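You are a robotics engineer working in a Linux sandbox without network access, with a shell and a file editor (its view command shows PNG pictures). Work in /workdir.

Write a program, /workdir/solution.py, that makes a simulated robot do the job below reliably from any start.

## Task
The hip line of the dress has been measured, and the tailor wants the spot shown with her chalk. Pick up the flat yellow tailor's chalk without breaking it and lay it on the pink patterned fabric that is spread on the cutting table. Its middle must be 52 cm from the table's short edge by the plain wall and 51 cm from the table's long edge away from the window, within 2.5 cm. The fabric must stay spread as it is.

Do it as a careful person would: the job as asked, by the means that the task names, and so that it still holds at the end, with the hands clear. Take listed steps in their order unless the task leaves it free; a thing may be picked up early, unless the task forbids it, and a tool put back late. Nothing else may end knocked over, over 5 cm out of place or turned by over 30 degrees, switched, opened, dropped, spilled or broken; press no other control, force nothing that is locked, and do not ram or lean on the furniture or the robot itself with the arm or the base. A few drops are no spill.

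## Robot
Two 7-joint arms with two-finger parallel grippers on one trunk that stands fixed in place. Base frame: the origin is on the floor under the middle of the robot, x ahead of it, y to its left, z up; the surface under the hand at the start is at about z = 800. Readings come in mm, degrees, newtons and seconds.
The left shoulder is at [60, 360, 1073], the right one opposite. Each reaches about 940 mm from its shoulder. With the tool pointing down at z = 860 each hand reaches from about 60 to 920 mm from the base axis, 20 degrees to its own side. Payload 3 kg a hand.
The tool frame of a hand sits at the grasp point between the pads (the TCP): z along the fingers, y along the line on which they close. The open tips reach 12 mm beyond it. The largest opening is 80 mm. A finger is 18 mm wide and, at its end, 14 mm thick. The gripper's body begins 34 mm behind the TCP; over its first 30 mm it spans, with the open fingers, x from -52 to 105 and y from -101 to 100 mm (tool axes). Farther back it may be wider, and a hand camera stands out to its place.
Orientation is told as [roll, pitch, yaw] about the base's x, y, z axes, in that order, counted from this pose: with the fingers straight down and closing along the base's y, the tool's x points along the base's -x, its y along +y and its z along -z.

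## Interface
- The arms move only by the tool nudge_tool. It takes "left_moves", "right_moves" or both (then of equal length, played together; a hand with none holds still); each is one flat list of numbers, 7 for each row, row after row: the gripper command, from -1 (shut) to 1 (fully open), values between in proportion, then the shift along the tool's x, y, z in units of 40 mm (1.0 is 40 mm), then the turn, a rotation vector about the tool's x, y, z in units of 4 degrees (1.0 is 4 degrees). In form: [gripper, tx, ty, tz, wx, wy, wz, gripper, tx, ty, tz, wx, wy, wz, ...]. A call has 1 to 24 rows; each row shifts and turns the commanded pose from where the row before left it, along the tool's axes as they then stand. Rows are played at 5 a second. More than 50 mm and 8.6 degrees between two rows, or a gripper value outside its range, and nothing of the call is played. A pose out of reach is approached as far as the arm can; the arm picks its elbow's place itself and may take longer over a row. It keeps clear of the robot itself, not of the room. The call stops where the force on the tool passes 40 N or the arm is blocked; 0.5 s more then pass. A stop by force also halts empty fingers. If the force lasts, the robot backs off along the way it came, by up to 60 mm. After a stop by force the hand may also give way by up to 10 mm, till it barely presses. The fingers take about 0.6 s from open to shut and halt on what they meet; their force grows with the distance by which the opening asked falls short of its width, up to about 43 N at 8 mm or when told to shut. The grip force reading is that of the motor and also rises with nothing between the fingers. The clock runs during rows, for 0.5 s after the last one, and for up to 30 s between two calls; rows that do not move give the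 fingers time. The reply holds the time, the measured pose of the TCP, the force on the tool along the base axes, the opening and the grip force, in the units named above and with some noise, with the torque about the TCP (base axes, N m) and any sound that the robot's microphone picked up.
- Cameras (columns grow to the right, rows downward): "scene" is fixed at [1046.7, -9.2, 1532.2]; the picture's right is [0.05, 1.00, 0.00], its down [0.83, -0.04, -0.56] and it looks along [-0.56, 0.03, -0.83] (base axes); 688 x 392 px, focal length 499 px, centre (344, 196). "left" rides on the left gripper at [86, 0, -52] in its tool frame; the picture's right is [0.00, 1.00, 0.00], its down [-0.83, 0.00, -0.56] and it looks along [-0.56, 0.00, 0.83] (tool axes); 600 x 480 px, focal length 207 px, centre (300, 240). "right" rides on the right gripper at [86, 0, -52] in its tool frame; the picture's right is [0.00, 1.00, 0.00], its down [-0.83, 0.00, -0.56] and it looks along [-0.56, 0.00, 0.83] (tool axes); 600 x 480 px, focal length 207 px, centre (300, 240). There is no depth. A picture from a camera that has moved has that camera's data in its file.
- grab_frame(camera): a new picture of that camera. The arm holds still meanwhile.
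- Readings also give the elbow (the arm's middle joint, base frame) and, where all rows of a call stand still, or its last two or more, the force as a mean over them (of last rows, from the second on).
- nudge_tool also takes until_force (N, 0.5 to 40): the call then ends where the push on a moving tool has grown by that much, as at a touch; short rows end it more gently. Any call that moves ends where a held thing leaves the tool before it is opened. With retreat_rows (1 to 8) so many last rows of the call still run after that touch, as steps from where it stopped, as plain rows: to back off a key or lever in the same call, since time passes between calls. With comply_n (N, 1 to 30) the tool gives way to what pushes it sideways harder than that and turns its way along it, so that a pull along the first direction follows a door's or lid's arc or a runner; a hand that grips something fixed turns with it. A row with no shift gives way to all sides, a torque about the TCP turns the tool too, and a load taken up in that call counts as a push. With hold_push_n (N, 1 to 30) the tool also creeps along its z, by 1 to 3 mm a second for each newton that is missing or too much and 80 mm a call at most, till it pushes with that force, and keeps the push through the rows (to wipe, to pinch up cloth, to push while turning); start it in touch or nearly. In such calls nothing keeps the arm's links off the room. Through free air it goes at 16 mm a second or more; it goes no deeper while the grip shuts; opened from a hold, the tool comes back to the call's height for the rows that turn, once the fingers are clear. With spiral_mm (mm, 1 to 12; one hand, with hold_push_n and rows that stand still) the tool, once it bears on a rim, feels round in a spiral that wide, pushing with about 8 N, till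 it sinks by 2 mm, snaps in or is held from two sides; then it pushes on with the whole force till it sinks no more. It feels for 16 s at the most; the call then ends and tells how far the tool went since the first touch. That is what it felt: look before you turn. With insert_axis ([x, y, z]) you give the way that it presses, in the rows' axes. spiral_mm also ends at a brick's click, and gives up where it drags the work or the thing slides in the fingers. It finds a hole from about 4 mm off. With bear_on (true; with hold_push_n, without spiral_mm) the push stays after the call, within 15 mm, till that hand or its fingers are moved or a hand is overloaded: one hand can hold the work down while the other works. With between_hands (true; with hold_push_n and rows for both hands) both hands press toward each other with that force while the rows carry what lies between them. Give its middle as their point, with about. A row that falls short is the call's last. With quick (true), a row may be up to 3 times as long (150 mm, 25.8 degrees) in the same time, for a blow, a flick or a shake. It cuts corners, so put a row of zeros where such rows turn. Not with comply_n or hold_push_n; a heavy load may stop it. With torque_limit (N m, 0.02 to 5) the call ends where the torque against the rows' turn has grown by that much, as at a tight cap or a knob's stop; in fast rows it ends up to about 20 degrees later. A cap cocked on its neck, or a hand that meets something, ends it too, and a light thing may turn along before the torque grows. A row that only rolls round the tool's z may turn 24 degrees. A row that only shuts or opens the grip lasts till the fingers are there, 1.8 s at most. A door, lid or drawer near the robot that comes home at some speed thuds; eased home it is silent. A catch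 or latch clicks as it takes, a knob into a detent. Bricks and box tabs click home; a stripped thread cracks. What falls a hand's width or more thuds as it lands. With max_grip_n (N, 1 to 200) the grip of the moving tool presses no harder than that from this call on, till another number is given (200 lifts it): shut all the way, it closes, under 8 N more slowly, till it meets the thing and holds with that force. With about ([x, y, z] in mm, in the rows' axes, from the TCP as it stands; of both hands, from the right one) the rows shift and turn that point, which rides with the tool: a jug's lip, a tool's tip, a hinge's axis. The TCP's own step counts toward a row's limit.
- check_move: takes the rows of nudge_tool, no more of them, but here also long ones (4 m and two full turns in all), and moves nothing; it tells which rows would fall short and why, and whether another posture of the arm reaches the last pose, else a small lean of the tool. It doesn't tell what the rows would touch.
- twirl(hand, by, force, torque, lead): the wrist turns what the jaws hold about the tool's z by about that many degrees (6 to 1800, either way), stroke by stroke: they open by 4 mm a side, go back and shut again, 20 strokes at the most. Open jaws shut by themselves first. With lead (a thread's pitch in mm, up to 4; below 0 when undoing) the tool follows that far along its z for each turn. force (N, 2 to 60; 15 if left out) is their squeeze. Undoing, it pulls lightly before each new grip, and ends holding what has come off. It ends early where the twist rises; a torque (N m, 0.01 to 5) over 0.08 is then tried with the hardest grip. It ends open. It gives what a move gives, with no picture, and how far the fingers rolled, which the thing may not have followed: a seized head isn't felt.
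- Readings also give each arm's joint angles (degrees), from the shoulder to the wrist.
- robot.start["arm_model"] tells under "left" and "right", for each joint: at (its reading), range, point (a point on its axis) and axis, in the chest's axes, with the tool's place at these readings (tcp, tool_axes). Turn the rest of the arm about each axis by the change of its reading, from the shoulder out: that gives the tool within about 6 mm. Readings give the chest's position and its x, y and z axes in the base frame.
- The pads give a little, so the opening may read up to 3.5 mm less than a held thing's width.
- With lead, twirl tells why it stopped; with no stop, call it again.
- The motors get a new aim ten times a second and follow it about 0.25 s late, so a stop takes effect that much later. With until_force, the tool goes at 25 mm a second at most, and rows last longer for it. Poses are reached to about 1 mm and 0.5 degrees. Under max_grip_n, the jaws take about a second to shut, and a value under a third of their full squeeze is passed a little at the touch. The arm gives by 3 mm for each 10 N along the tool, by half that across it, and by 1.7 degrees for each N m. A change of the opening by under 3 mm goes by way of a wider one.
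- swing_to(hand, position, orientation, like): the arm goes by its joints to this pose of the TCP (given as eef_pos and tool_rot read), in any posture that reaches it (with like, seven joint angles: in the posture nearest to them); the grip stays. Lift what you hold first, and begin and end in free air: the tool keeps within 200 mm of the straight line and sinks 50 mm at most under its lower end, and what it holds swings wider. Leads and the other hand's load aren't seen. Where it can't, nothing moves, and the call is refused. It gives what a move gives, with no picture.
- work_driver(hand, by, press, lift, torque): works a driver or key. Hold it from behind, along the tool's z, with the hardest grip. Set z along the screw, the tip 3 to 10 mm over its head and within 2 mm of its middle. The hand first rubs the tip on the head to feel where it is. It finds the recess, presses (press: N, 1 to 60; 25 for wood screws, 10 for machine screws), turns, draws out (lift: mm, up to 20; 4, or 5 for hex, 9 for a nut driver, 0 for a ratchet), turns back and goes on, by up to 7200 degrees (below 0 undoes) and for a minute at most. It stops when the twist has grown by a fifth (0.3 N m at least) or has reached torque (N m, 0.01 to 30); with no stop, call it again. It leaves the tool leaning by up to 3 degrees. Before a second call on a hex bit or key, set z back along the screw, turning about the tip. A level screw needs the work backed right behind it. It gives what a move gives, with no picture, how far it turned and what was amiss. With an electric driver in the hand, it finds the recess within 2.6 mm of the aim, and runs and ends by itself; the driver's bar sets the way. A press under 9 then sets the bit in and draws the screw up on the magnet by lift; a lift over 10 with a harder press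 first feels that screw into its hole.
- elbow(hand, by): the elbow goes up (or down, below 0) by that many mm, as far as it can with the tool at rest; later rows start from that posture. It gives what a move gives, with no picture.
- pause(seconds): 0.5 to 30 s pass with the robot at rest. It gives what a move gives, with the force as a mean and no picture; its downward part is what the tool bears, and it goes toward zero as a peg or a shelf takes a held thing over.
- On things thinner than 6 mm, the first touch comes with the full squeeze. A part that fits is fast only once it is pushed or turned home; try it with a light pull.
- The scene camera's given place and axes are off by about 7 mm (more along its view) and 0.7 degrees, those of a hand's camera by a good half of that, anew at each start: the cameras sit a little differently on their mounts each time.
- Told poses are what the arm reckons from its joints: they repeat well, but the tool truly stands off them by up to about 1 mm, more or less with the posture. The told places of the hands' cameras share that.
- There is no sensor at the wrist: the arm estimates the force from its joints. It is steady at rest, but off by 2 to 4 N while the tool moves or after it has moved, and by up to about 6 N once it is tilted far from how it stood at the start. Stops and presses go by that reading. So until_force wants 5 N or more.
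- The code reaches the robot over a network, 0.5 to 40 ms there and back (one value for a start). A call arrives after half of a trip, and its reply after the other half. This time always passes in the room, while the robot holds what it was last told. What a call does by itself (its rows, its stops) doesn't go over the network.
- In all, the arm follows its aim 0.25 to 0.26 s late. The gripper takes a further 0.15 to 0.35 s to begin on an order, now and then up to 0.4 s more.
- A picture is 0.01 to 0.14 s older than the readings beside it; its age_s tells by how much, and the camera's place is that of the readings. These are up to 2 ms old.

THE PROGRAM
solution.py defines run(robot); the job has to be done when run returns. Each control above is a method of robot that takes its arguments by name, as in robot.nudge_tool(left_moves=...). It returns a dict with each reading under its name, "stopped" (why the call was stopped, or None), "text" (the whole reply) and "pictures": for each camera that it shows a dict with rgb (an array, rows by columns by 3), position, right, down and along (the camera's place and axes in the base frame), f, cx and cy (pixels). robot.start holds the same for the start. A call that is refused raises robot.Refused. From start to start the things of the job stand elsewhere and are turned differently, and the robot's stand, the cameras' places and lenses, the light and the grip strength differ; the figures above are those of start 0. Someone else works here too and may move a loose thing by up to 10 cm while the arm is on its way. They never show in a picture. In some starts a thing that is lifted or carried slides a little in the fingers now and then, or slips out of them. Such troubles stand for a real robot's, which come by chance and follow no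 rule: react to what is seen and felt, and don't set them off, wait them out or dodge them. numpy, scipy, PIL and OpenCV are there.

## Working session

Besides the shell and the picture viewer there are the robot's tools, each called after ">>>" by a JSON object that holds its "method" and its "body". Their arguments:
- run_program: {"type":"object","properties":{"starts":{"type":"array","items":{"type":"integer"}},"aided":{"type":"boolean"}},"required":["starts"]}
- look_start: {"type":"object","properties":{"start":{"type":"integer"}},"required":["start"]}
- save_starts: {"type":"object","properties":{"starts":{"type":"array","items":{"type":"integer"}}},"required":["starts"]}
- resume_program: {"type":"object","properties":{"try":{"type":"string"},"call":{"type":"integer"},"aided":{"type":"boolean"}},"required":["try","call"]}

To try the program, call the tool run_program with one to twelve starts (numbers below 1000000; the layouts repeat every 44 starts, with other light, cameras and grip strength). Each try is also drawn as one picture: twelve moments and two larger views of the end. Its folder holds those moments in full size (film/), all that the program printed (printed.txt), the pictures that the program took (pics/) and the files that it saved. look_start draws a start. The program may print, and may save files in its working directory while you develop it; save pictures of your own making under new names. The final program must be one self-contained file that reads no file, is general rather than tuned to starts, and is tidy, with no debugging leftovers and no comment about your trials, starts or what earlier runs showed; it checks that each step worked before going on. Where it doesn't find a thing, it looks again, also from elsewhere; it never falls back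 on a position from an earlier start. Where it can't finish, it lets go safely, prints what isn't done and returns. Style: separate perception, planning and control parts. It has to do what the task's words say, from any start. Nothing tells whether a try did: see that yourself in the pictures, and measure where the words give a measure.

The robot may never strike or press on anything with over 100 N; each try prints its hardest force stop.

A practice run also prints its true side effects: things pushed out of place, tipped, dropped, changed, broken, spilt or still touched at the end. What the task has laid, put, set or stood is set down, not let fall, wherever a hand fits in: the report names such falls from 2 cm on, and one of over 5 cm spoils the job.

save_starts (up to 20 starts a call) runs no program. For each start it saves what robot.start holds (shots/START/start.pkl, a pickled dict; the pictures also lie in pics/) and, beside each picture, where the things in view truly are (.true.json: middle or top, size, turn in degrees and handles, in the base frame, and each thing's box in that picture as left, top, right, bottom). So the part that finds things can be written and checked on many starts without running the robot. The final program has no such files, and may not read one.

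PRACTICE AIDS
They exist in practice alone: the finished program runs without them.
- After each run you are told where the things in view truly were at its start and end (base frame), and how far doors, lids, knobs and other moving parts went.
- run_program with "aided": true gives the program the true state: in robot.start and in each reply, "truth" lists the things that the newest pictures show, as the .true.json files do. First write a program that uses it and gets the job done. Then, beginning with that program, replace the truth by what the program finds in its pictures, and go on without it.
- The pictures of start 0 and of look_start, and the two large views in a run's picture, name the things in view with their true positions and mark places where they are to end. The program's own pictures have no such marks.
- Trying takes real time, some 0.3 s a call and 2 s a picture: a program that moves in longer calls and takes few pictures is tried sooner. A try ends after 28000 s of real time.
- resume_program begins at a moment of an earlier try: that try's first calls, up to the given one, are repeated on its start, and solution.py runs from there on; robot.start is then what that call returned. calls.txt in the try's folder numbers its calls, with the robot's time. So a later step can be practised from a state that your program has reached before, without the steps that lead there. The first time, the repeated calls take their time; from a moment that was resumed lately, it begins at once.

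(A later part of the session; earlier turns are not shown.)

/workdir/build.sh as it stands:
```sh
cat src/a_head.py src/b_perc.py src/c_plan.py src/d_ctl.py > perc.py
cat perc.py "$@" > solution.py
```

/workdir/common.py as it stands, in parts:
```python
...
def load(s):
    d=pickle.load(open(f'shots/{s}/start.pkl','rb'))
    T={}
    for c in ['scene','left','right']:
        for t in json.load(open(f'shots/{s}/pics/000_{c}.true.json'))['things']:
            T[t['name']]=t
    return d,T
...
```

```bash
cd /workdir && cat src/c_plan.py src/d_ctl.py src/z_debug.py
```

```text
# ----------------------------------------------------------------------------- planning

@dataclass
class Pose:
    """A tool pose whose fingers close along a level line.

    `heading` is the bearing of the hand's camera side, counted on without wrapping as the
    wrist turns. `lean` swings the fingertips toward that side, which lengthens the reach.
    """
    position: np.ndarray
    heading: float
    lean: float = 0.0

    @property
    def axes(self):
        turn = Rotation.from_euler("yz", [self.lean, self.heading + 180.0], degrees=True)
        return turn.as_matrix() @ FINGERS_DOWN

    @property
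    def tip_depth(self):
        """How far the fingers' lowest edge lies below the TCP."""
        return direction(self.lean) @ (TIP_LENGTH, FINGER_HALF_WIDTH)

    @property
    def pinch(self):
        """Where, seen from above, the pads best cover a rim just over their lowest edge."""
        lowest_edge = direction(self.lean) @ (-FINGER_HALF_WIDTH, TIP_LENGTH)
        ahead = min(0.0, lowest_edge + np.interp(self.lean, (0.0, 10.0, 30.0), (9.0, 5.0, 1.5)))
        return self.position[:2] + max(ahead, lowest_edge) * direction(self.heading)

    def shifted(self, shift):
        return Pose(self.position + shift, self.heading, self.lean)

    def at(self, z):
        return Pose(at_height(self.position, z), self.heading, self.lean)

    def pinching(self, xy):
        return self.shifted(at_height(xy - self.pinch, 0.0))

    def path_to(self, end, step, turn):
        """Evenly spaced poses after this one, up to and with `end`."""
        shift, swing, tilt = end.position - self.position, end.heading - self.heading, end.lean - self.lean
        count = int(np.ceil(max(np.linalg.norm(shift) / step, np.hypot(swing, tilt) / turn, 1)))
        return [Pose(self.position + t * shift, self.heading + t * swing, self.lean + t * tilt)
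                for t in np.linspace(0.0, 1.0, count + 1)[1:]]


def low_pose(xy, heading, lean):
    """The pose that pinches at a place with the fingertips down at the fabric."""
    pose = Pose(at_height(xy, 0.0), heading, lean)
    return pose.at(FABRIC_Z + pose.tip_depth).pinching(xy)


class Reach:
    """What one arm can reach without stretching straight."""

    def __init__(self, start, name):
        model = start["arm_model"][name]
        joints, along = np.array(model["point"]), np.array(model["axis"][6])
        self.side = 1 if name == "left" else -1
        self.shoulder = start["chest position"] + joints[0] @ np.array(start["chest axes"])
        self.arm = np.linalg.norm(joints[3] - joints[1]) + np.linalg.norm(joints[5] - joints[3])
        hand = np.array(model["tcp"]) - joints[5]
        self.hand_length = abs(hand @ along)
        self.wrist_offset = np.linalg.norm(np.cross(hand, along))

    def spare(self, pose):
        """By how much the wrist could still move away from the shoulder."""
        along = pose.axes[:, 2]
        span = pose.position - self.hand_length * along - self.shoulder
        across = np.linalg.norm(np.cross(span, along)) - self.wrist_offset
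        return self.arm - np.hypot(span @ along, across)

    def distance(self, xy):
        return np.linalg.norm(xy - self.shoulder[:2])

    def outward(self, xy):
        return bearing(xy - self.shoulder[:2])


def goal_on(table):
    measures = ((table.long_edge, FROM_LONG_EDGE), (table.short_edge, FROM_SHORT_EDGE))
    return sum((edge.point @ edge.inward + length) * edge.inward for edge, length in measures)


def off_the_wall(xy, table):
    """The nearest place at which the hand can turn round without coming near the wall."""
    return xy + max(0.0, 150.0 - table.short_edge.distance(xy)) * table.short_edge.inward


def look_pose(reach, table, xy, z=LOOK_Z):
    """A pose whose camera looks down on a place, with the fingers out of its way."""
    heading = reach.outward(xy)
    distance = np.clip(reach.distance(xy) - 80.0, 450.0, reach.arm + 130.0)
    place = off_the_wall(reach.shoulder[:2] + distance * direction(heading), table)
    return Pose(at_height(place, z), heading, 25.0)


def hand_points():
    """Points on the outside of the ready hand, in the tool frame."""
    def slab(x_low, x_high, half_y, z):
        xs = np.linspace(x_low, x_high, int((x_high - x_low) / 8) + 2)
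        ys = np.linspace(-half_y, half_y, int(half_y / 4) + 2)
        return [(x, y, z) for x in xs for y in ys]

    body = slab(-22, 22, 102, -34) + slab(-29, 29, 104, -46) + slab(-32, 32, 104, -64)
    mounts = slab(-52, -22, 22, -34) + slab(65, 105, 22, -34)
    wrist = [(*(70.0 * direction(a)), z) for a in range(0, 360, 30) for z in (-130, -240)]
    fingers = []
    for side in (-1, 1):
        corners = finger_corners(READY_OPENING, side).reshape(2, 2, 2, 3)
        fingers += list(ndimage.zoom(corners, (5, 2.5, 1.5, 1), order=1).reshape(-1, 3))
    return np.array(body + mounts + wrist + fingers)


HAND_POINTS = hand_points()


def clearance(pose, table, obstacles, carrying=False):
    """The least gap that the hand, and the chalk in it, leave to the obstacles and the wall."""
    points = pose.position + HAND_POINTS @ pose.axes.T
    if carrying:
        rim = [at_height(pose.pinch + r * direction(a), pose.position[2] - pose.tip_depth - 1.0)
               for a in range(0, 360, 30) for r in (10.0, CHALK_RADIUS + CHALK_LOBE)]
        points = np.vstack([points, rim])
    to_wall = table.short_edge.distance(points[:, :2]).min() + 10.0
    beside = np.linalg.norm(points[:, None, :2] - obstacles[:, :2], axis=2) - obstacles[:, 2]
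    above = points[:, None, 2] - obstacles[:, 3]
    return np.maximum(beside, above).min(initial=to_wall)


@dataclass
class Transfer:
    """One pick and lay. The lean is the same at both ends, so the chalk comes down level."""
    pick: Pose
    lay: Pose
    lift: float


def lay_pose(reach, goal, lean):
    """The pose that lays the chalk on the goal, or as close before it as this lean reaches."""
    heading = reach.outward(goal)
    pose = low_pose(goal, heading, lean)
    while reach.spare(pose) < 8.0:
        pose = pose.shifted(at_height(-2.0 * direction(heading), 0.0))
    return pose


def plan_transfers(reach, table, chalk, obstacles, goal):
    """Clear ways to bring the chalk to the goal, or else near it, the best first.

    The best grip goes from a corner to the middle of the opposite side, with upright
    fingers; across its tapering sides the chalk would be squeezed out.
    """
    outward = reach.outward(chalk.middle)
    square = outward + wrap(chalk.corner + 90.0 - outward, 60.0)
    lays = {lean: lay_pose(reach, goal, lean) for lean in LEANS}
    options = []
    for sixths, skew, lean in product(range(6), (0.0, -7.0, 7.0, -14.0, 14.0), LEANS):
        pick = low_pose(chalk.middle, square + reach.side * 60.0 * sixths + skew, lean)
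        wrist_turn = reach.side * (pick.heading - outward)
        spare = reach.spare(pick)
        if not -14.0 < wrist_turn < 285.0 or spare < 3.0 or (lean > 0 and wrist_turn > 80.0):
            continue
        gap = clearance(pick, table, obstacles)
        if gap < 0.5:
            continue
        short = np.linalg.norm(lays[lean].pinch - goal)
        cost = (lean + lean ** 2 / 40.0 + 1.5 * abs(skew) + 0.06 * abs(wrist_turn)
                + 0.6 * max(0.0, 10.0 - gap) ** 2 + 2.0 * max(0.0, 9.0 - spare)
                + (45.0 + 0.05 * short if short > 4.5 else short))
        options.append((cost, pick))
    for _, pick in sorted(options, key=lambda option: option[0]):
        lay = lays[pick.lean]
        for lift in LIFTS:
            way = pick.shifted(lift * UP).path_to(lay.shifted(lift * UP), 15.0, 10.0)
            if all(clearance(pose, table, obstacles, carrying=True) > 4.0 for pose in way):
                yield Transfer(pick, lay, lift)
                break


def grip_line(chalk, heading):
    """The middle of the line between the two points at which the pads will meet the chalk."""
    angles = np.arange(360.0)
    rim = (CHALK_RADIUS + CHALK_LOBE * np.cos(3 * np.radians(angles - chalk.corner))) * direction(angles)
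    across = direction(heading + 90.0) @ rim
    return chalk.middle + (rim[:, across.argmin()] + rim[:, across.argmax()]) / 2


def better_arm(reaches, current, chalk, goal):
    """The arm that has to stretch less; the one at work goes on unless it is clearly worse."""
    def stretch(name):
        reach = reaches[name]
        to_chalk = reach.distance(chalk.middle)
        too_far = max(0.0, to_chalk - reach.arm - 125.0)
        return max(to_chalk, reach.distance(goal)) + 5.0 * too_far + 30.0 * (name != current)

    return min(reaches, key=stretch)


# ------------------------------------------------------------------------------ control

class Hand:
    """One arm with its gripper and its camera."""
    ROWS_A_CALL = 24
    ROW_SECONDS = 0.2

    def __init__(self, robot, name):
        self.robot, self.name = robot, name
        self.reach = Reach(robot.start, name)
        self.readings = robot.start
        self.heading = 180.0 * self.reach.side
        self.opening = FULL_OPENING
        self.white = self.mount = None

    def read(self, what):
        return np.array(self.readings[f"{self.name}_{what}"], float)

    @property
    def axes(self):
        return Rotation.from_euler("xyz", self.read("tool_rot"), degrees=True).as_matrix() @ FINGERS_DOWN

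    @property
    def pose(self):
        camera_side = self.axes[:, 0]
        return Pose(self.read("eef_pos"), self.heading + wrap(bearing(camera_side) - self.heading),
                    float(np.degrees(np.arcsin(-camera_side[2]))))

    @property
    def geometry(self):
        return self.read("eef_pos"), self.axes, float(self.read("width"))

    def holds_chalk(self):
        return CHALK_WIDTH - 4.0 < self.read("width") < CHALK_WIDTH + 4.5

    def _row(self, shift=np.zeros(3), turn=np.zeros(3)):
        return [float(v) for v in (2 * self.opening / FULL_OPENING - 1, *shift / 40.0, *turn / 4.0)]

    def _rows(self, poses):
        position, axes, rows = self.read("eef_pos"), self.axes, []
        for pose in poses:
            turn = Rotation.from_matrix(axes.T @ pose.axes).as_rotvec(degrees=True)
            rows.append(self._row(axes.T @ (pose.position - position), turn))
            position, axes = pose.position, pose.axes
        return rows

    def _play(self, rows, **options):
        """Play rows; returns why they were stopped, or None."""
        for first in range(0, len(rows), self.ROWS_A_CALL):
            moves = {f"{self.name}_moves": sum(rows[first:first + self.ROWS_A_CALL], [])}
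            try:
                self.readings = self.robot.nudge_tool(**moves, **options)
            except self.robot.Refused as refusal:
                raise Setback(f"a move was refused: {refusal}") from refusal
            self.heading = self.pose.heading
            if self.readings["stopped"]:
                return self.readings["stopped"]
        return None

    def can_follow(self, poses):
        path = [self.pose]
        for pose in poses:
            path += path[-1].path_to(pose, 120.0, 60.0)
        rows = self._rows(path[1:self.ROWS_A_CALL + 1])
        try:
            reply = self.robot.check_move(**{f"{self.name}_moves": sum(rows, [])})
        except self.robot.Refused:
            return False
        return "fall short" not in reply["text"]

    def move(self, pose, speed=170.0):
        """Go to a pose through free air."""
        path = self.pose.path_to(pose, speed * self.ROW_SECONDS, 7.0)
        stopped = self._play(self._rows(path) + [self._row()])
        if stopped or np.linalg.norm(self.pose.position - pose.position) > 8.0:
            raise Setback(stopped or f"the {self.name} hand fell short of its aim")

    def shift(self, shift, speed, **options):
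        """Shift without turning; returns why it was stopped, or None."""
        count = int(np.ceil(max(np.linalg.norm(shift) / (speed * self.ROW_SECONDS), 1)))
        return self._play([self._row(self.axes.T @ shift / count)] * count, **options)

    def lower(self, z, speed, force):
        """Go down to a height; returns True if the hand came to bear on something before.

        The force reading drifts in motion, so a stop counts only if it comes again at once.
        """
        stopped_before = False
        for _ in range(8):
            before = self.pose.position[2]
            if before - z < 0.3 or not self.shift((z - before) * UP, speed, until_force=force):
                return False
            if stopped_before and before - self.pose.position[2] < 0.7:
                return True
            if self.opening == HOLD_OPENING and not self.holds_chalk():
                raise Setback("the chalk slipped out of the fingers")
            stopped_before, speed = True, min(speed, 5.0)
        return True

    def set_opening(self, opening):
        self.opening = opening
        return self._play([self._row()] * 2, max_grip_n=GRIP_FORCE)

    def picture(self):
        return self.robot.grab_frame(camera=self.name)["pictures"][self.name]

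    def view_of(self, picture, geometry):
        view = View(picture, self.white, self.mount)
        view.hide_hand(*geometry)
        return view

    def look(self):
        return self.view_of(self.picture(), self.geometry)


class Job:
    """The steps of the job, each checked before the next."""
    SURVEY_PLACES = ((430.0, 230.0), (370.0, 200.0), (500.0, 180.0))    # y: to the hand's own side
    PARK_PLACE = (400.0, 400.0)

    def __init__(self, robot):
        self.robot = robot
        self.hands = {name: Hand(robot, name) for name in ("right", "left")}
        self.hand = self.hands["right"]
        self.table = self.goal = None
        self.grip_z = None      # the TCP's height when the held chalk rests on the fabric

    def do(self):
        self.park(self.hands["left"])
        views = self.measure_table()
        sightings = (find_chalk(view) for view in views)
        place = next((chalk.middle for chalk in sightings if chalk), None)
        laid = False
        for attempt in range(ATTEMPTS + 1):
            try:
                chalk, view = self.locate_chalk(place)
                place = chalk.middle
                off = np.linalg.norm(place - self.goal)
                if laid and off < (CLOSE_ENOUGH if attempt < ATTEMPTS else TOLERANCE):
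                    print(f"The chalk lies on the fabric, {off:.0f} mm from the measured spot.")
                    return
                if attempt == ATTEMPTS or self.change_hands(chalk):
                    continue
                transfer = self.choose_transfer(chalk, view)
                laid = False
                self.pick_up(transfer, chalk)
                place = transfer.lay.pinch
                self.lay_down(transfer)
                laid = True
            except Setback as setback:
                print(f"Looking again: {setback}")
                if self.grip_z is not None:
                    place = self.hand.pose.pinch
                self.let_go()
        raise Unfinished("the chalk is not on its spot after repeated attempts")

    def park(self, hand):
        place = np.array(self.PARK_PLACE) * (1, hand.reach.side)
        if self.table:
            place = off_the_wall(place, self.table)
        hand.move(Pose(at_height(place, PARK_Z), hand.reach.side * max(abs(hand.heading), 20.0)))

    def survey(self):
        """Turn the hand round over the table, at one place after another.

        This calibrates its camera; after each place all views so far are handed out.
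        """
        hand, shots = self.hand, []
        headings = hand.reach.side * np.array([180.0, 120.0, 60.0, 0.0])
        for x, y in self.SURVEY_PLACES:
            for heading in headings:
                hand.move(Pose(np.array([x, hand.reach.side * y, SURVEY_Z]), heading))
                shots.append((hand.picture(), hand.geometry))
            headings = headings[::-1]
            pictures = [picture for picture, _ in shots]
            hand.white, hand.mount = white_of(pictures), find_mount(pictures, *hand.geometry)
            if hand.mount:
                yield [hand.view_of(*shot) for shot in shots]

    def measure_table(self):
        for views in self.survey():
            self.table = find_table(views)
            if self.table:
                self.goal = goal_on(self.table)
                print(f"The spot is at x = {self.goal[0]:.0f}, y = {self.goal[1]:.0f} mm.")
                return views
        raise Unfinished("the table's edges could not be measured")

    def change_hands(self, chalk):
        """Let the other arm take over if it reaches better; returns whether it did."""
        reaches = {name: hand.reach for name, hand in self.hands.items()}
        name = better_arm(reaches, self.hand.name, chalk, self.goal)
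        if name == self.hand.name:
            return False
        self.park(self.hand)
        self.hand = self.hands[name]
        return True

    def places_to_look(self, expected):
        """(place, height) to look for the chalk from, the likeliest first."""
        if expected is not None:
            yield expected, LOOK_Z
        for x, y in ((-50, -250), (-50, 0), (120, -250), (120, 0), (-220, -250), (-50, 200)):
            picture = self.robot.grab_frame(camera="scene")["pictures"]["scene"]
            chalk = find_chalk(View(picture, white_of([picture]), Mount()))
            if chalk:
                yield chalk.middle, LOOK_Z
            yield self.goal + (x, y), PARK_Z

    def locate_chalk(self, expected):
        """The chalk, as seen from close above, and that view."""
        if self.hand.mount is None and next(self.survey(), None) is None:
            raise Unfinished(f"the {self.hand.name} hand's camera could not be calibrated")
        for place, z in self.places_to_look(expected):
            for _ in range(3):
                self.hand.move(look_pose(self.hand.reach, self.table, place, z))
                view = self.hand.look()
                chalk = find_chalk(view)
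                if chalk is None:
                    break
                if z == LOOK_Z and np.linalg.norm(chalk.middle - place) < 35.0:
                    return chalk, view
                place, z = chalk.middle, LOOK_Z
        raise Unfinished("the chalk is nowhere to be seen")

    def choose_transfer(self, chalk, view):
        obstacles = find_obstacles(view, self.table, chalk.middle)
        for transfer in plan_transfers(self.hand.reach, self.table, chalk, obstacles, self.goal):
            pick, lay, lift = transfer.pick, transfer.lay, transfer.lift * UP
            if self.hand.can_follow([pick.at(HOVER_Z), pick, pick.shifted(lift), lay.shifted(lift), lay]):
                return transfer
        raise Setback("no clear grip on the chalk is in reach")

    def aim_at(self, pick, planned_for):
        """The pick pose, corrected by a new look; a setback if the chalk no longer lies as it did."""
        chalk = find_chalk(self.hand.look())
        if (chalk is None or np.linalg.norm(chalk.middle - planned_for.middle) > 8.0
                or abs(wrap(chalk.corner - planned_for.corner, 120.0)) > 9.0):
            raise Setback("the chalk is not where it was")
        return pick.pinching(grip_line(chalk, pick.heading))

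    def straddle(self, pick, chalk):
        """Bring the open fingers down on both sides of the chalk, to just above the fabric."""
        hand = self.hand
        if hand.opening != READY_OPENING:
            hand.set_opening(READY_OPENING)
        if self.table.short_edge.distance(pick.pinch) < 150.0:
            hand.move(pick.pinching(off_the_wall(pick.pinch, self.table)).at(HOVER_Z))
        hand.move(pick.at(HOVER_Z))
        for height in (16.0, 4.0):
            pick = self.aim_at(pick, chalk)
            hand.shift(at_height(pick.pinch - hand.pose.pinch, 0.0), 20.0)
            if hand.lower(pick.position[2] + height, 14.0, GUARD_FORCE):
                raise Setback("the hand met something on its way down")
        touched = hand.lower(pick.position[2] - 7.0, 2.5, TOUCH_FORCE)
        if not touched or hand.pose.position[2] > pick.position[2] + 2.2:
            raise Setback("the fingertips did not come down on the fabric")
        hand.shift(0.8 * UP, 5.0)
        off = self.aim_at(pick, chalk).pinch - hand.pose.pinch
        if abs(off @ direction(pick.heading)) > 3.0 or np.linalg.norm(off) > 5.0:
            raise Setback("the fingers are off the chalk's middle")

    def pick_up(self, transfer, chalk):
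        hand = self.hand
        self.straddle(transfer.pick, chalk)
        self.grip_z = hand.pose.position[2]
        if hand.set_opening(HOLD_OPENING) or not hand.holds_chalk():
            raise Setback("the fingers did not get hold of the chalk")
        hand.shift(transfer.lift * UP, 30.0)
        self.held_chalk()

    def held_chalk(self):
        """Where the chalk is in the hand; a setback if it is not both felt and seen there."""
        hand = self.hand
        if not hand.holds_chalk():
            raise Setback("the chalk slipped out of the fingers")
        chalk = find_chalk(hand.look(), CHALK_Z + hand.pose.position[2] - self.grip_z)
        if chalk is None or np.linalg.norm(chalk.middle - hand.pose.pinch) > 14.0:
            raise Setback("the chalk does not sit well in the fingers")
        return chalk

    def lay_down(self, transfer):
        hand = self.hand
        hand.move(transfer.lay.at(self.grip_z + transfer.lift), speed=90.0)
        hand.shift(at_height(transfer.lay.pinch - self.held_chalk().middle, 0.0), 20.0)
        self.ease_down()
        self.let_go()

    def ease_down(self):
        """Lower the held chalk till it just meets the fabric, without pressing it in."""
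        hand = self.hand
        for height, speed, force in ((7.0, 20.0, GUARD_FORCE), (0.8, 4.0, TOUCH_FORCE)):
            if not hand.holds_chalk() or hand.lower(self.grip_z + height, speed, force):
                break
        if not hand.holds_chalk():
            raise Setback("the chalk slipped out of the fingers")

    def let_go(self):
        """Set down what is still held, open the fingers and rise clear of everything."""
        hand = self.hand
        if hand.opening == HOLD_OPENING:
            if hand.holds_chalk() and hand.pose.position[2] > self.grip_z + 4.0:
                with suppress(Setback):
                    self.ease_down()
            hand.set_opening(READY_OPENING)
        self.grip_z = None
        if hand.pose.position[2] < LOOK_Z - 20.0:
            hand.shift((LOOK_Z - 20.0 - hand.pose.position[2]) * UP, 70.0)


def run(robot):
    job = Job(robot)
    try:
        job.do()
    except (Setback, Unfinished) as reason:
        with suppress(Setback):
            job.let_go()
        print(f"Not done: the chalk has not been laid on its spot ({reason}).")

_run=run
def run(robot):
    import pickle,time
    log=[];txt=open('trace.txt','w')
    class W:
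        start=robot.start; Refused=robot.Refused
        def __getattr__(s,n):
            def f(**k):
                r=getattr(robot,n)(**k); log.append((n,k,r))
                h='left' if 'left_moves' in k else 'right'
                T={t['name']:t for t in r.get('truth',[])}; c=T.get('yellow tailor chalk'); fb=T.get('pink wax print fabric')
                if n=='nudge_tool':
                    print(len(log),r['t'],h[0],len(k[h+'_moves'])//7,k.get('until_force',''),r[h+'_eef_pos'],r[h+'_tool_rot'],'F',r[h+'_wrist_force'],'w',r[h+'_width'],r[h+'_grip_force'],(r['stopped'] or '')[11:70].replace('(right hand): the force on the tool',''),r.get('sound',''),file=txt,flush=True)
                else: print(len(log),n,r['text'][:150],c and (c['centre'],c['yaw'],c['tilt']),fb and fb['top_z'],file=txt,flush=True)
                return r
            return f
    try: EXTRA(W())
    finally: pickle.dump((robot.start,log),open('log.pkl','wb'))
EXTRA=_run
```

```bash
cd /workdir && sed -i 's/np.arcsin(-camera_side\[2\])/np.arcsin(camera_side[2])/' src/d_ctl.py && sh build.sh src/z_debug.py && grep -n arcsin solution.py
```

```text
571:                    float(np.degrees(np.arcsin(camera_side[2]))))
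```

>>> {"method": "run_program", "body": {"starts": [2,3,4], "aided": true}}

```text
start 2: the program ran to its end; ended at 49 s after 36 calls; force stops 0; side effects: none; picture: runs/007_start2/film.png
truly, at the start (base frame, mm): yellow tailor chalk middle [894.0, -139.0, 805.0], turned -6.0 degrees; cutting table top [835.0, 168.0, 800.0], turned -90.0 degrees; green tape measure middle [556.0, -310.0, 802.0], its own corners [[517.0, -247.0, 800.0], [571.0, -219.0, 800.0], [553.0, -223.0, 800.0], [499.0, -254.0, 800.0]], 97% lying open; pattern weight middle [680.0, -380.0, 821.0], turned -90.0 degrees; pattern weight middle [700.0, -465.0, 820.0], turned -90.0 degrees; pattern weight middle [810.0, -450.0, 820.0], turned -90.0 degrees; pink wax print fabric middle [909.0, 40.0, 801.0], its own corners [[1187.0, -516.0, 800.0], [1187.0, 597.0, 800.0], [1185.0, 597.0, 801.0], [1185.0, -516.0, 801.0]], 50% lying open
truly, at the end (base frame, mm): yellow tailor chalk middle [743.0, -2.0, 805.0], turned -2.0 degrees; cutting table top [835.0, 168.0, 800.0], turned -90.0 degrees; pink wax print fabric middle [909.0, 40.0, 801.0], its own corners [[1187.0, -516.0, 800.0], [1187.0, 597.0, 800.0], [1185.0, 597.0, 801.0], [1185.0, -516.0, 801.0]], 50% lying open; green tape measure middle [556.0, -310.0, 802.0], its own corners [[517.0, -247.0, 800.0], [571.0, -219.0, 800.0], [553.0, -223.0, 800.0], [499.0, -254.0, 800.0]], 97% lying open; pattern weight middle [680.0, -380.0, 821.0], turned -90.0 degrees; pattern weight middle [700.0, -465.0, 820.0], turned -90.0 degrees; pattern weight middle [810.0, -450.0, 820.0], turned -90.0 degrees
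The spot is at x = 738, y = -2 mm.
The chalk lies on the fabric, 1 mm from the measured spot.

start 3: the program ran to its end; ended at 55 s after 36 calls; force stops 0; side effects: none; picture: runs/007_start3/film.png
truly, at the start (base frame, mm): yellow tailor chalk middle [680.0, -253.0, 805.0], turned -153.0 degrees; cutting table top [835.0, 218.0, 800.0], turned -90.0 degrees; green tape measure middle [556.0, -260.0, 802.0], its own corners [[517.0, -197.0, 800.0], [571.0, -169.0, 800.0], [553.0, -173.0, 800.0], [499.0, -204.0, 800.0]], 97% lying open; pattern weight middle [680.0, -330.0, 821.0], turned -90.0 degrees; pattern weight middle [700.0, -415.0, 820.0], turned -90.0 degrees; pattern weight middle [810.0, -400.0, 820.0], turned -90.0 degrees; pink wax print fabric middle [909.0, 90.0, 801.0], its own corners [[1187.0, -466.0, 800.0], [1187.0, 647.0, 800.0], [1185.0, 647.0, 801.0], [1185.0, -466.0, 801.0]], 50% lying open
truly, at the end (base frame, mm): yellow tailor chalk middle [742.0, 47.0, 805.0], turned -62.0 degrees; cutting table top [835.0, 218.0, 800.0], turned -90.0 degrees; pink wax print fabric middle [909.0, 90.0, 801.0], its own corners [[1187.0, -466.0, 800.0], [1187.0, 647.0, 800.0], [1185.0, 647.0, 801.0], [1185.0, -466.0, 801.0]], 50% lying open; green tape measure middle [556.0, -260.0, 802.0], its own corners [[517.0, -197.0, 800.0], [571.0, -169.0, 800.0], [553.0, -173.0, 800.0], [499.0, -204.0, 800.0]], 97% lying open; pattern weight middle [680.0, -330.0, 821.0], turned -90.0 degrees; pattern weight middle [700.0, -415.0, 820.0], turned -90.0 degrees; pattern weight middle [810.0, -400.0, 820.0], turned -90.0 degrees
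The spot is at x = 741, y = 49 mm.
The chalk lies on the fabric, 0 mm from the measured spot.

start 4: the program ran to its end; ended at 118 s after 69 calls; force stops 0; side effects: none; picture: runs/007_start4/film.png
truly, at the start (base frame, mm): yellow tailor chalk middle [804.0, -42.0, 805.0], turned -29.0 degrees; cutting table top [835.0, 218.0, 800.0], turned -90.0 degrees; green tape measure middle [556.0, -260.0, 802.0], its own corners [[517.0, -197.0, 800.0], [571.0, -169.0, 800.0], [553.0, -173.0, 800.0], [499.0, -204.0, 800.0]], 97% lying open; pattern weight middle [680.0, -330.0, 821.0], turned -90.0 degrees; pattern weight middle [700.0, -415.0, 820.0], turned -90.0 degrees; pattern weight middle [810.0, -400.0, 820.0], turned -90.0 degrees
truly, at the end (base frame, mm): yellow tailor chalk middle [740.0, 50.0, 805.0], turned 2.0 degrees; cutting table top [835.0, 218.0, 800.0], turned -90.0 degrees; pink wax print fabric middle [909.0, 90.0, 801.0], its own corners [[1187.0, -466.0, 800.0], [1187.0, 647.0, 800.0], [1185.0, 647.0, 801.0], [1185.0, -466.0, 801.0]], 50% lying open; green tape measure middle [556.0, -260.0, 802.0], its own corners [[517.0, -197.0, 800.0], [571.0, -169.0, 800.0], [553.0, -173.0, 800.0], [499.0, -204.0, 800.0]], 97% lying open; pattern weight middle [680.0, -330.0, 821.0], turned -90.0 degrees; pattern weight middle [700.0, -415.0, 820.0], turned -90.0 degrees; pattern weight middle [810.0, -400.0, 820.0], turned -90.0 degrees
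The spot is at x = 737, y = 49 mm.
Looking again: the chalk slipped out of the fingers
Looking again: stopped in row 12 (right hand): the arm was blocked (forearm on something outside); the commanded pose is now the measured one
Looking again: stopped in row 12 (right hand): the arm was blocked; the commanded pose is now the measured one
Looking again: stopped in row 12 (right hand): the arm was blocked (forearm on something outside); the commanded pose is now the measured one
Looking again: stopped in row 12 (right hand): the arm was blocked (forearm on something outside); the commanded pose is now the measured one
Looking again: stopped in row 12 (right hand): the arm was blocked (forearm on something outside); the commanded pose is now the measured one
Looking again: stopped in row 12 (right hand): the arm was blocked (forearm on something outside); the commanded pose is now the measured one
Looking again: stopped in row 13 (right hand): the arm was blocked (forearm on something outside); the commanded pose is now the measured one
Looking again: stopped in row 13 (right hand): the arm was blocked; the commanded pose is now the measured one
Looking again: stopped in row 12 (right hand): the arm was blocked (forearm on something outside); the commanded pose is now the measured one
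Looking again: stopped in row 12 (right hand): the arm was blocked (forearm on something outside); the commanded pose is now the measured one
Looking again: stopped in row 12 (right hand): the arm was blocked (forearm on something outside); the commanded pose is now the measured one
Not done: the chalk has not been laid on its spot (the chalk is not on its spot after repeated attempts).
```

```bash
cd /workdir && cut -c1-230 runs/007_start4/trace.txt | head -56
```

```text
1 1.9 l 7  [399.9, 400.0, 1039.9] [0.0, 0.0, -0.1] F [0.3, -0.8, 1.9] w 80.0 0.1  
2 3.5 r 5  [430.0, -230.0, 970.2] [0.0, 0.0, -0.1] F [0.0, -0.7, -0.2] w 80.0 0.0  
3 grab_frame taken ([804.0, -42.0, 805.0], -29.0, 0) None
4 6.0 r 10  [429.5, -229.7, 970.1] [0.1, 0.1, 60.0] F [-0.9, -1.1, -1.2] w 80.0 0.0  
5 grab_frame taken ([804.0, -42.0, 805.0], -29.0, 0) None
6 8.6 r 10  [430.5, -230.0, 970.0] [-0.1, 0.0, 120.2] F [-0.2, -0.5, -1.2] w 80.0 0.1  
7 grab_frame taken ([804.0, -42.0, 805.0], -29.0, 0) None
8 11.1 r 10  [430.2, -230.0, 969.7] [-0.1, 0.1, 179.9] F [0.4, -0.7, 0.0] w 80.0 0.0  
9 grab_frame taken ([804.0, -42.0, 805.0], -29.0, 0) None
10 14.8 r 12  [727.4, -68.7, 924.4] [0.1, 24.8, -156.4] F [0.5, -0.3, -0.8] w 80.0 0.0  
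11 grab_frame taken ([804.0, -42.0, 805.0], -29.0, 0) 802.0
12 check_move every row is in reach ([804.0, -42.0, 805.0], -29.0, 0) 802.0
13 17.6 r 2  [727.4, -68.6, 924.6] [0.1, 24.8, -156.4] F [0.3, 0.0, -1.2] w 67.8 0.0  
14 19.8 r 6  [803.1, -41.9, 880.3] [0.0, 5.0, -178.6] F [-0.7, 0.2, -1.2] w 70.8 0.1  
15 grab_frame taken ([804.0, -42.0, 805.0], -29.0, 0) 802.0
16 21.4 r 1  [804.4, -38.2, 879.7] [0.0, 5.1, -178.6] F [-0.9, 0.3, -1.0] w 67.2 0.1  
17 25.5 r 18 7.0 [805.1, -38.1, 831.7] [0.0, 5.1, -178.6] F [-0.7, 0.5, -1.1] w 65.8 0.0  
18 grab_frame taken ([804.0, -42.0, 805.0], -29.0, 0) 802.0
19 26.6 r 2  [800.9, -38.9, 831.1] [0.0, 5.1, -178.6] F [-0.5, 0.0, -1.4] w 65.8 0.1  
20 28.1 r 5 7.0 [800.7, -39.1, 818.6] [0.0, 5.1, -178.6] F [0.1, 0.0, -1.0] w 65.8 0.1  
21 32.0 r 22 4.0 [801.8, -38.1, 814.5] [0.0, 5.0, -178.6] F [0.2, -0.3, -0.6] w 65.8 0.2 row 17  changed by as mu 
22 33.8 r 14 4.0 [801.7, -38.1, 814.5] [0.0, 5.0, -178.6] F [-0.1, -0.2, -0.4] w 65.8 0.0 row 6  changed by as muc 
23 34.5 r 1  [801.3, -38.2, 814.8] [0.0, 5.1, -178.6] F [0.4, -0.8, -0.9] w 65.8 0.1  
24 grab_frame taken ([804.0, -42.0, 805.0], -29.0, 0) 802.0
25 36.7 r 2  [801.4, -38.3, 814.7] [0.0, 5.1, -178.6] F [0.4, -0.8, -0.8] w 52.4 4.3  
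26 38.4 r 6  [801.8, -38.6, 846.7] [0.0, 5.1, -178.6] F [0.1, -0.3, -2.2] w 52.4 4.9  
27 grab_frame taken ([805.0, -43.0, 837.0], -29.0, 0) 802.0
28 40.6 r 8  [738.1, 49.0, 846.9] [-0.1, 5.1, -148.9] F [0.0, 0.5, -0.7] w 52.4 5.0  
29 grab_frame taken ([743.0, 47.0, 837.0], 1.0, 0) 802.0
30 41.5 r 1  [735.4, 51.4, 847.1] [-0.1, 5.1, -149.0] F [-0.2, 0.6, -0.7] w 52.4 4.9  
31 43.4 r 7 7.0 [735.8, 51.4, 822.0] [-0.1, 5.1, -149.0] F [0.1, 0.1, -0.4] w 52.4 5.3  
32 46.1 r 9 4.0 [736.4, 51.1, 817.4] [-0.2, 5.2, -148.6] F [0.0, 0.5, 1.7] w 48.5 0.6 row 9 (right hand): the held thing left the tool; the comma 
33 47.2 r 2  [736.2, 50.9, 816.4] [-0.2, 5.2, -148.6] F [-0.7, 1.3, -0.6] w 65.5 0.1  
34 49.1 r 7  [736.2, 51.1, 904.9] [-0.2, 5.2, -148.6] F [-0.2, 0.3, -0.7] w 65.5 0.0  
35 50.6 r 4  [667.1, 8.9, 925.5] [0.0, 24.9, -148.9] F [1.5, 0.2, -1.1] w 65.5 0.1  
36 grab_frame taken ([740.0, 50.0, 805.0], 2.0, 0) 802.0
37 54.4 r 14  [455.5, -246.4, 1008.7] [0.1, 5.6, 162.8] F [0.6, 0.1, -1.0] w 65.5 0.1 row 12 (right hand): the arm was blocked (forearm on someth 
38 57.3 r 12  [668.7, 8.0, 924.2] [0.1, 24.9, -148.9] F [0.8, -0.3, -1.6] w 65.5 0.2  
39 grab_frame taken ([740.0, 50.0, 805.0], 2.0, 0) 802.0
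40 60.2 r 14  [455.1, -253.1, 1014.1] [-0.4, 5.2, 162.3] F [-0.6, -0.1, -1.3] w 65.5 0.0 row 12 (right hand): the arm was blocked; the commanded pos 
41 63.1 r 12  [669.8, 7.9, 925.8] [0.1, 25.0, -148.7] F [0.9, 0.5, -1.2] w 65.5 0.2  
42 grab_frame taken ([740.0, 50.0, 805.0], 2.0, 0) 802.0
43 66.1 r 14  [459.4, -247.3, 1011.8] [-0.4, 6.1, 162.5] F [0.4, -0.7, -0.6] w 65.5 0.1 row 12 (right hand): the arm was blocked (forearm on someth 
44 69.0 r 12  [668.9, 7.3, 924.8] [0.3, 25.1, -148.8] F [0.3, 0.7, -1.4] w 65.5 0.2  
45 grab_frame taken ([740.0, 50.0, 805.0], 2.0, 0) 802.0
46 71.9 r 14  [459.6, -246.6, 1011.1] [-0.3, 5.4, 163.2] F [0.0, -1.1, -1.4] w 65.5 0.1 row 12 (right hand): the arm was blocked (forearm on someth 
47 74.9 r 12  [671.4, 7.1, 926.7] [0.1, 25.2, -149.2] F [0.6, 0.4, -0.2] w 65.5 0.1  
48 grab_frame taken ([740.0, 50.0, 805.0], 2.0, 0) 802.0
49 77.7 r 14  [464.6, -241.9, 1011.3] [-0.1, 6.0, 164.5] F [-0.6, 1.1, -0.3] w 65.5 0.0 row 12 (right hand): the arm was blocked (forearm on someth 
50 80.4 r 11  [670.6, 7.0, 925.5] [0.0, 24.9, -149.1] F [0.8, -1.2, -1.9] w 65.5 0.1  
51 grab_frame taken ([740.0, 50.0, 805.0], 2.0, 0) 802.0
52 84.1 r 14  [468.3, -237.2, 1007.1] [-0.5, 6.7, 165.3] F [0.5, -0.3, 0.5] w 65.5 0.1 row 12 (right hand): the arm was blocked (forearm on someth 
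53 86.8 r 11  [669.9, 8.4, 925.0] [0.1, 24.7, -148.9] F [0.9, -0.1, -0.8] w 65.5 0.0  
54 grab_frame taken ([740.0, 50.0, 805.0], 2.0, 0) 802.0
55 90.7 r 15  [458.3, -248.8, 1009.0] [-0.4, 6.0, 163.0] F [0.3, -1.5, -0.9] w 65.5 0.0 row 13 (right hand): the arm was blocked (forearm on someth 
56 93.6 r 12  [669.7, 8.6, 925.1] [0.2, 24.9, -149.0] F [1.4, 1.4, -0.8] w 65.5 0.0  
```

View /workdir/runs/007_start4/film.png

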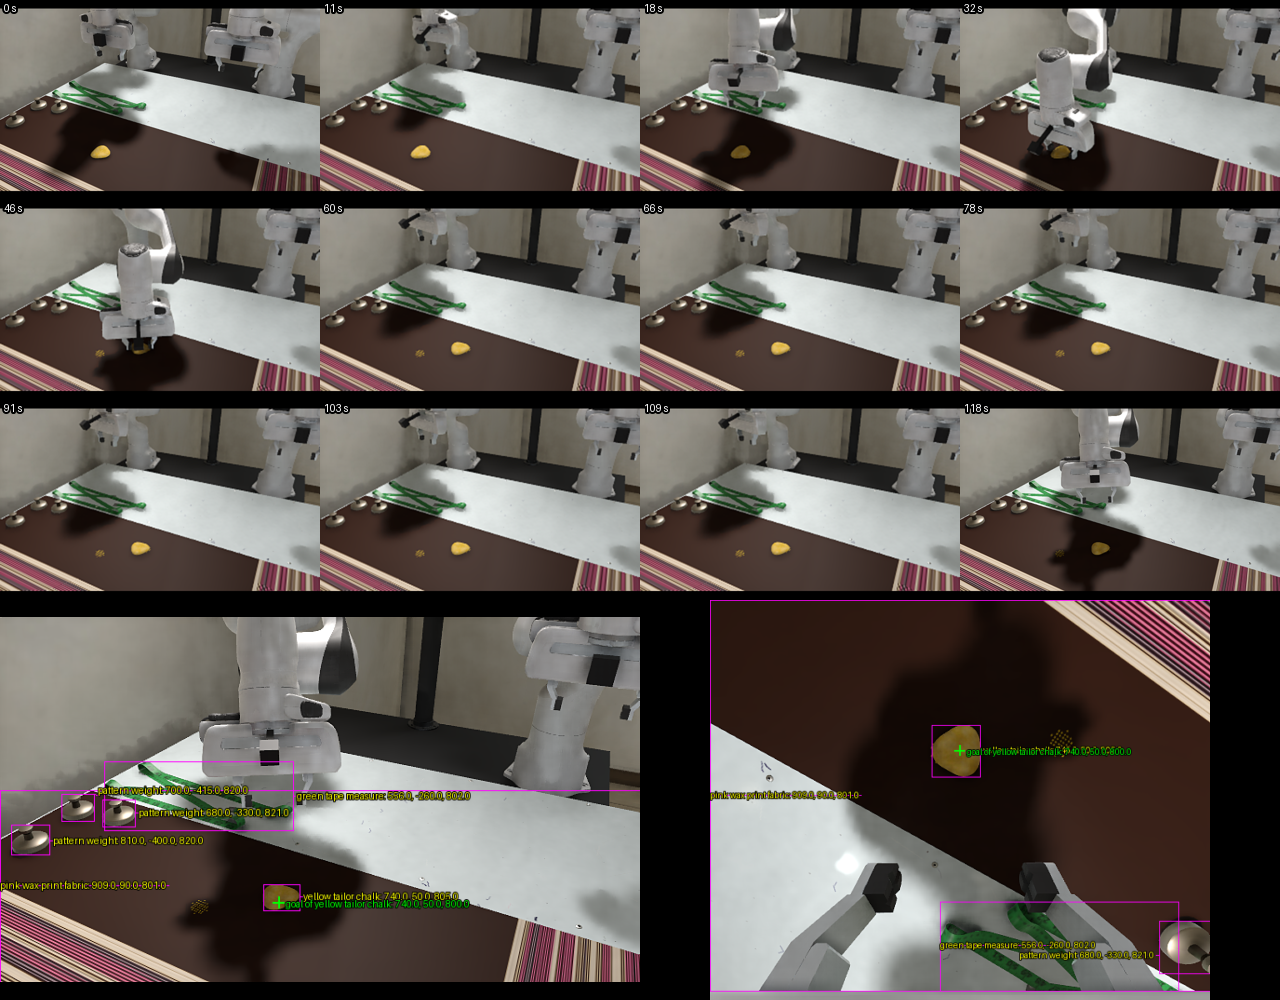

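```bash
cd /workdir && cat > el.py <<'E'
import pickle,sys
for d in sys.argv[1:]:
    s,log=pickle.load(open(d+'/log.pkl','rb'))
    print(d, s['right_elbow'], s['right_joint angles'])
    for i,(n,k,r) in enumerate(log[:42]):
        if n=='nudge_tool':
            h='left' if 'left_moves' in k else 'right'
            if len(k[h+'_moves'])>7*3 and 'until_force' not in k: print(i+1,h[0],r[h+'_eef_pos'],r[h+'_tool_rot'],r[h+'_elbow'],r[h+'_joint angles'],(r['stopped'] or '')[:20])
E
python3 el.py runs/007_start4 runs/007_start3; python3 -c "
import pickle
s,l=pickle.load(open('/workdir/runs/007_start4/log.pkl','rb'))
print(s['arm_model']['right'])
print(l[36][2]['text'])
print(l[31][2]['text'])
"
```

```text
runs/007_start4 [140.9, -330.2, 1388.0] [16.3, 0.7, 4.4, 129.8, -0.1, 49.5, 20.8]
1 l [399.9, 400.0, 1039.9] [0.0, 0.0, -0.1] [-57.0, 366.0, 1378.0] [-1.1, -35.5, -5.5, 157.0, -3.7, 58.4, -3.8] 
2 r [430.0, -230.0, 970.2] [0.0, 0.0, -0.1] [39.2, -360.9, 1399.1] [15.9, -18.2, 3.7, 154.6, 1.7, 43.5, 18.2] 
4 r [429.5, -229.7, 970.1] [0.1, 0.1, 60.0] [44.0, -375.0, 1398.9] [24.2, -18.2, -5.0, 154.6, -2.3, 43.7, -38.9] 
6 r [430.5, -230.0, 970.0] [-0.1, 0.0, 120.2] [50.1, -390.1, 1397.9] [32.6, -18.6, -13.9, 154.6, -6.3, 43.6, -96.1] 
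8 r [430.2, -230.0, 969.7] [-0.1, 0.1, 179.9] [56.1, -407.0, 1396.0] [41.4, -19.5, -23.0, 154.6, -10.8, 43.9, -152.6] 
10 r [727.4, -68.7, 924.4] [0.1, 24.8, -156.4] [266.1, -239.1, 1296.0] [34.2, 32.6, -10.8, 104.2, 13.9, 19.3, -189.4] 
14 r [803.1, -41.9, 880.3] [0.0, 5.0, -178.6] [341.8, -212.0, 1146.0] [32.1, 63.0, -17.2, 50.4, 14.8, 63.7, -162.8] 
26 r [801.8, -38.6, 846.7] [0.0, 5.1, -178.6] [345.0, -210.8, 1131.0] [31.4, 65.7, -15.2, 50.1, 13.4, 60.9, -161.9] 
28 r [738.1, 49.0, 846.9] [-0.1, 5.1, -148.9] [320.1, -185.9, 1167.0] [36.0, 58.8, -8.0, 61.8, 8.4, 54.8, -183.5] 
34 r [736.2, 51.1, 904.9] [-0.2, 5.2, -148.6] [310.9, -188.9, 1194.0] [36.6, 53.7, -8.8, 62.3, 8.4, 59.3, -183.7] 
35 r [667.1, 8.9, 925.5] [0.0, 24.9, -148.9] [241.0, -220.8, 1307.0] [40.9, 29.8, -9.5, 108.8, 12.1, 17.2, -188.3] 
37 r [455.5, -246.4, 1008.7] [0.1, 5.6, 162.8] [42.9, -424.0, 1393.2] [42.1, -23.1, -25.6, 151.6, -18.1, 46.4, -132.6] stopped in row 12 (r
38 r [668.7, 8.0, 924.2] [0.1, 24.9, -148.9] [243.8, -225.1, 1306.1] [39.1, 29.9, -7.8, 108.6, 9.7, 17.1, -186.6] 
40 r [455.1, -253.1, 1014.1] [-0.4, 5.2, 162.3] [38.1, -430.9, 1391.0] [42.7, -24.4, -27.1, 151.5, -18.5, 47.5, -132.9] stopped in row 12 (r
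41 r [669.8, 7.9, 925.8] [0.1, 25.0, -148.7] [243.1, -223.2, 1306.0] [40.1, 29.9, -8.8, 108.5, 11.5, 17.2, -188.1] 
runs/007_start3 [100.0, -356.0, 1396.9] [0.1, -7.5, 2.8, 127.3, 0.5, 60.3, 2.6]
1 l [399.8, 399.9, 1040.4] [-0.1, -0.1, 0.0] [-58.8, 384.9, 1376.0] [4.4, -36.1, -10.9, 157.0, -7.4, 58.7, -0.6] 
2 r [430.0, -230.0, 970.2] [0.0, 0.1, 0.0] [34.0, -346.0, 1398.1] [7.9, -18.5, 11.9, 154.5, 5.5, 43.8, 15.3] 
4 r [430.3, -229.5, 969.8] [0.0, -0.1, 60.0] [39.9, -361.9, 1398.9] [16.8, -18.1, 2.7, 154.6, 1.3, 43.4, -41.6] 
6 r [430.1, -230.2, 969.7] [0.0, -0.1, 119.9] [45.0, -376.9, 1399.0] [25.5, -18.2, -6.5, 154.6, -2.8, 43.5, -98.6] 
8 r [429.9, -230.1, 970.1] [0.1, 0.1, -179.9] [50.0, -393.0, 1398.0] [34.3, -18.8, -15.5, 154.6, -7.4, 43.7, -155.3] 
10 r [596.7, -264.3, 925.1] [0.3, 24.9, -169.6] [178.8, -323.3, 1374.9] [26.9, 8.0, -14.7, 143.9, 12.2, 3.5, -189.5] 
14 r [682.7, -253.1, 879.7] [0.0, -0.2, 119.7] [267.0, -256.1, 1303.0] [36.4, 31.9, -28.8, 108.1, 21.3, 45.4, -123.6] 
26 r [678.9, -250.9, 845.6] [0.0, -0.1, 119.7] [278.1, -251.2, 1290.2] [35.3, 34.9, -26.7, 108.9, 22.9, 41.5, -124.3] 
28 r [741.0, 48.6, 846.7] [-0.1, 0.2, -149.1] [332.0, -189.2, 1132.9] [33.5, 64.8, -5.1, 49.2, 5.2, 66.0, -181.7] 
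34 r [738.6, 45.2, 905.7] [-0.1, 0.2, -149.1] [325.9, -195.0, 1166.9] [32.8, 58.7, -3.8, 51.5, 3.6, 69.7, -181.4] 
35 r [671.7, 8.0, 924.6] [0.0, 25.1, -149.0] [248.9, -229.1, 1305.1] [36.8, 30.1, -5.6, 108.1, 7.5, 17.0, -185.2] 
{'at': [16.34, 0.71, 4.42, 129.8, -0.07, 49.52, 20.81], 'range': [[-164.0, 164.0], [-99.0, 99.0], [-164.0, 164.0], [6.0, 174.0], [-164.0, 164.0], [-33.0, 179.0], [-209.0, 119.0]], 'point': [[60.0, -360.0, 0.0], [60.0, -360.0, 0.0], [63.8, -358.9, 316.0], [140.9, -329.7, 315.0], [463.9, -207.0, 128.2], [463.9, -207.0, 128.2], [546.1, -175.8, 21.1]], 'axis': [[0.0, 0.0, 1.0], [-0.2813, 0.9596, 0.0], [0.012, 0.0035, 0.9999], [-0.3544, 0.9351, 0.001], [0.7107, 0.27, -0.6496], [-0.3552, 0.9348, 0.0], [-0.0006, -0.0002, -1.0]], 'slides': [False, False, False, False, False, False, False], 'tcp': [546.1, -175.8, -78.9], 'tool_axes': [[-1.0, 0.0002, 0.0006], [0.0002, 1.0, -0.0002], [-0.0006, -0.0002, -1.0]]}
t: 54.4
left_eef_pos: [399.9, 399.9, 1040.8]
left_tool_rot: [0.0, 0.0, -0.1]
left_wrist_force: [0.6, -1.4, 1.7]
left_ft_torque: [0.24, 0.19, -0.07]
left_width: 80.0
left_grip_force: 0.2
left_joint angles: [-1.1, -35.6, -5.4, 156.9, -3.7, 58.7, -3.7]
left_elbow: [-58.0, 365.8, 1377.8]
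right_eef_pos: [455.5, -246.4, 1008.7]
right_tool_rot: [0.1, 5.6, 162.8]
right_wrist_force: [0.6, 0.1, -1.0]
right_ft_torque: [-0.13, 0.07, -0.01]
right_width: 65.5
right_grip_force: 0.1
right_joint angles: [42.1, -23.1, -25.6, 151.6, -18.1, 46.4, -132.6]
right_elbow: [42.9, -424.0, 1393.2]
right joints allow a turn about the tool's z of: [310.0, -110.0]
the right forearm leant on something, up to 70 N
chest position: [-0.1, 0.2, 1073.1]
chest axes: [[1.0, 0.0, 0.0], [0.0, 1.0, -0.0003], [0.0, 0.0003, 1.0]]
hardest press of base, trunk or arm so far: 63 N
stops so far: 1
stopped in row 12 (right hand): the arm was blocked (forearm on something outside); the commanded pose is now the measured one
t: 46.1
left_eef_pos: [399.5, 400.0, 1040.1]
left_tool_rot: [0.0, 0.0, -0.1]
left_wrist_force: [0.8, -0.6, 1.2]
left_ft_torque: [0.17, 0.09, -0.05]
left_width: 80.0
left_grip_force: 0.1
left_joint angles: [-1.1, -35.6, -5.5, 157.1, -3.7, 58.5, -3.7]
left_elbow: [-57.0, 366.0, 1378.0]
right_eef_pos: [736.4, 51.1, 817.4]
right_tool_rot: [-0.2, 5.2, -148.6]
right_wrist_force: [0.0, 0.5, 1.7]
right_ft_torque: [0.03, -0.11, 0.06]
right_width: 48.5
right_grip_force: 0.6
right_joint angles: [36.9, 61.8, -9.3, 61.0, 10.4, 52.7, -184.5]
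right_elbow: [321.0, -180.1, 1151.1]
right joints allow a turn about the tool's z of: [320.0, -30.0]
chest position: [-0.1, -0.1, 1073.1]
chest axes: [[1.0, 0.0, 0.0], [0.0, 1.0, 0.0], [0.0, 0.0, 1.0]]
stopped in row 9 (right hand): the held thing left the tool; the commanded pose is now the measured one
```

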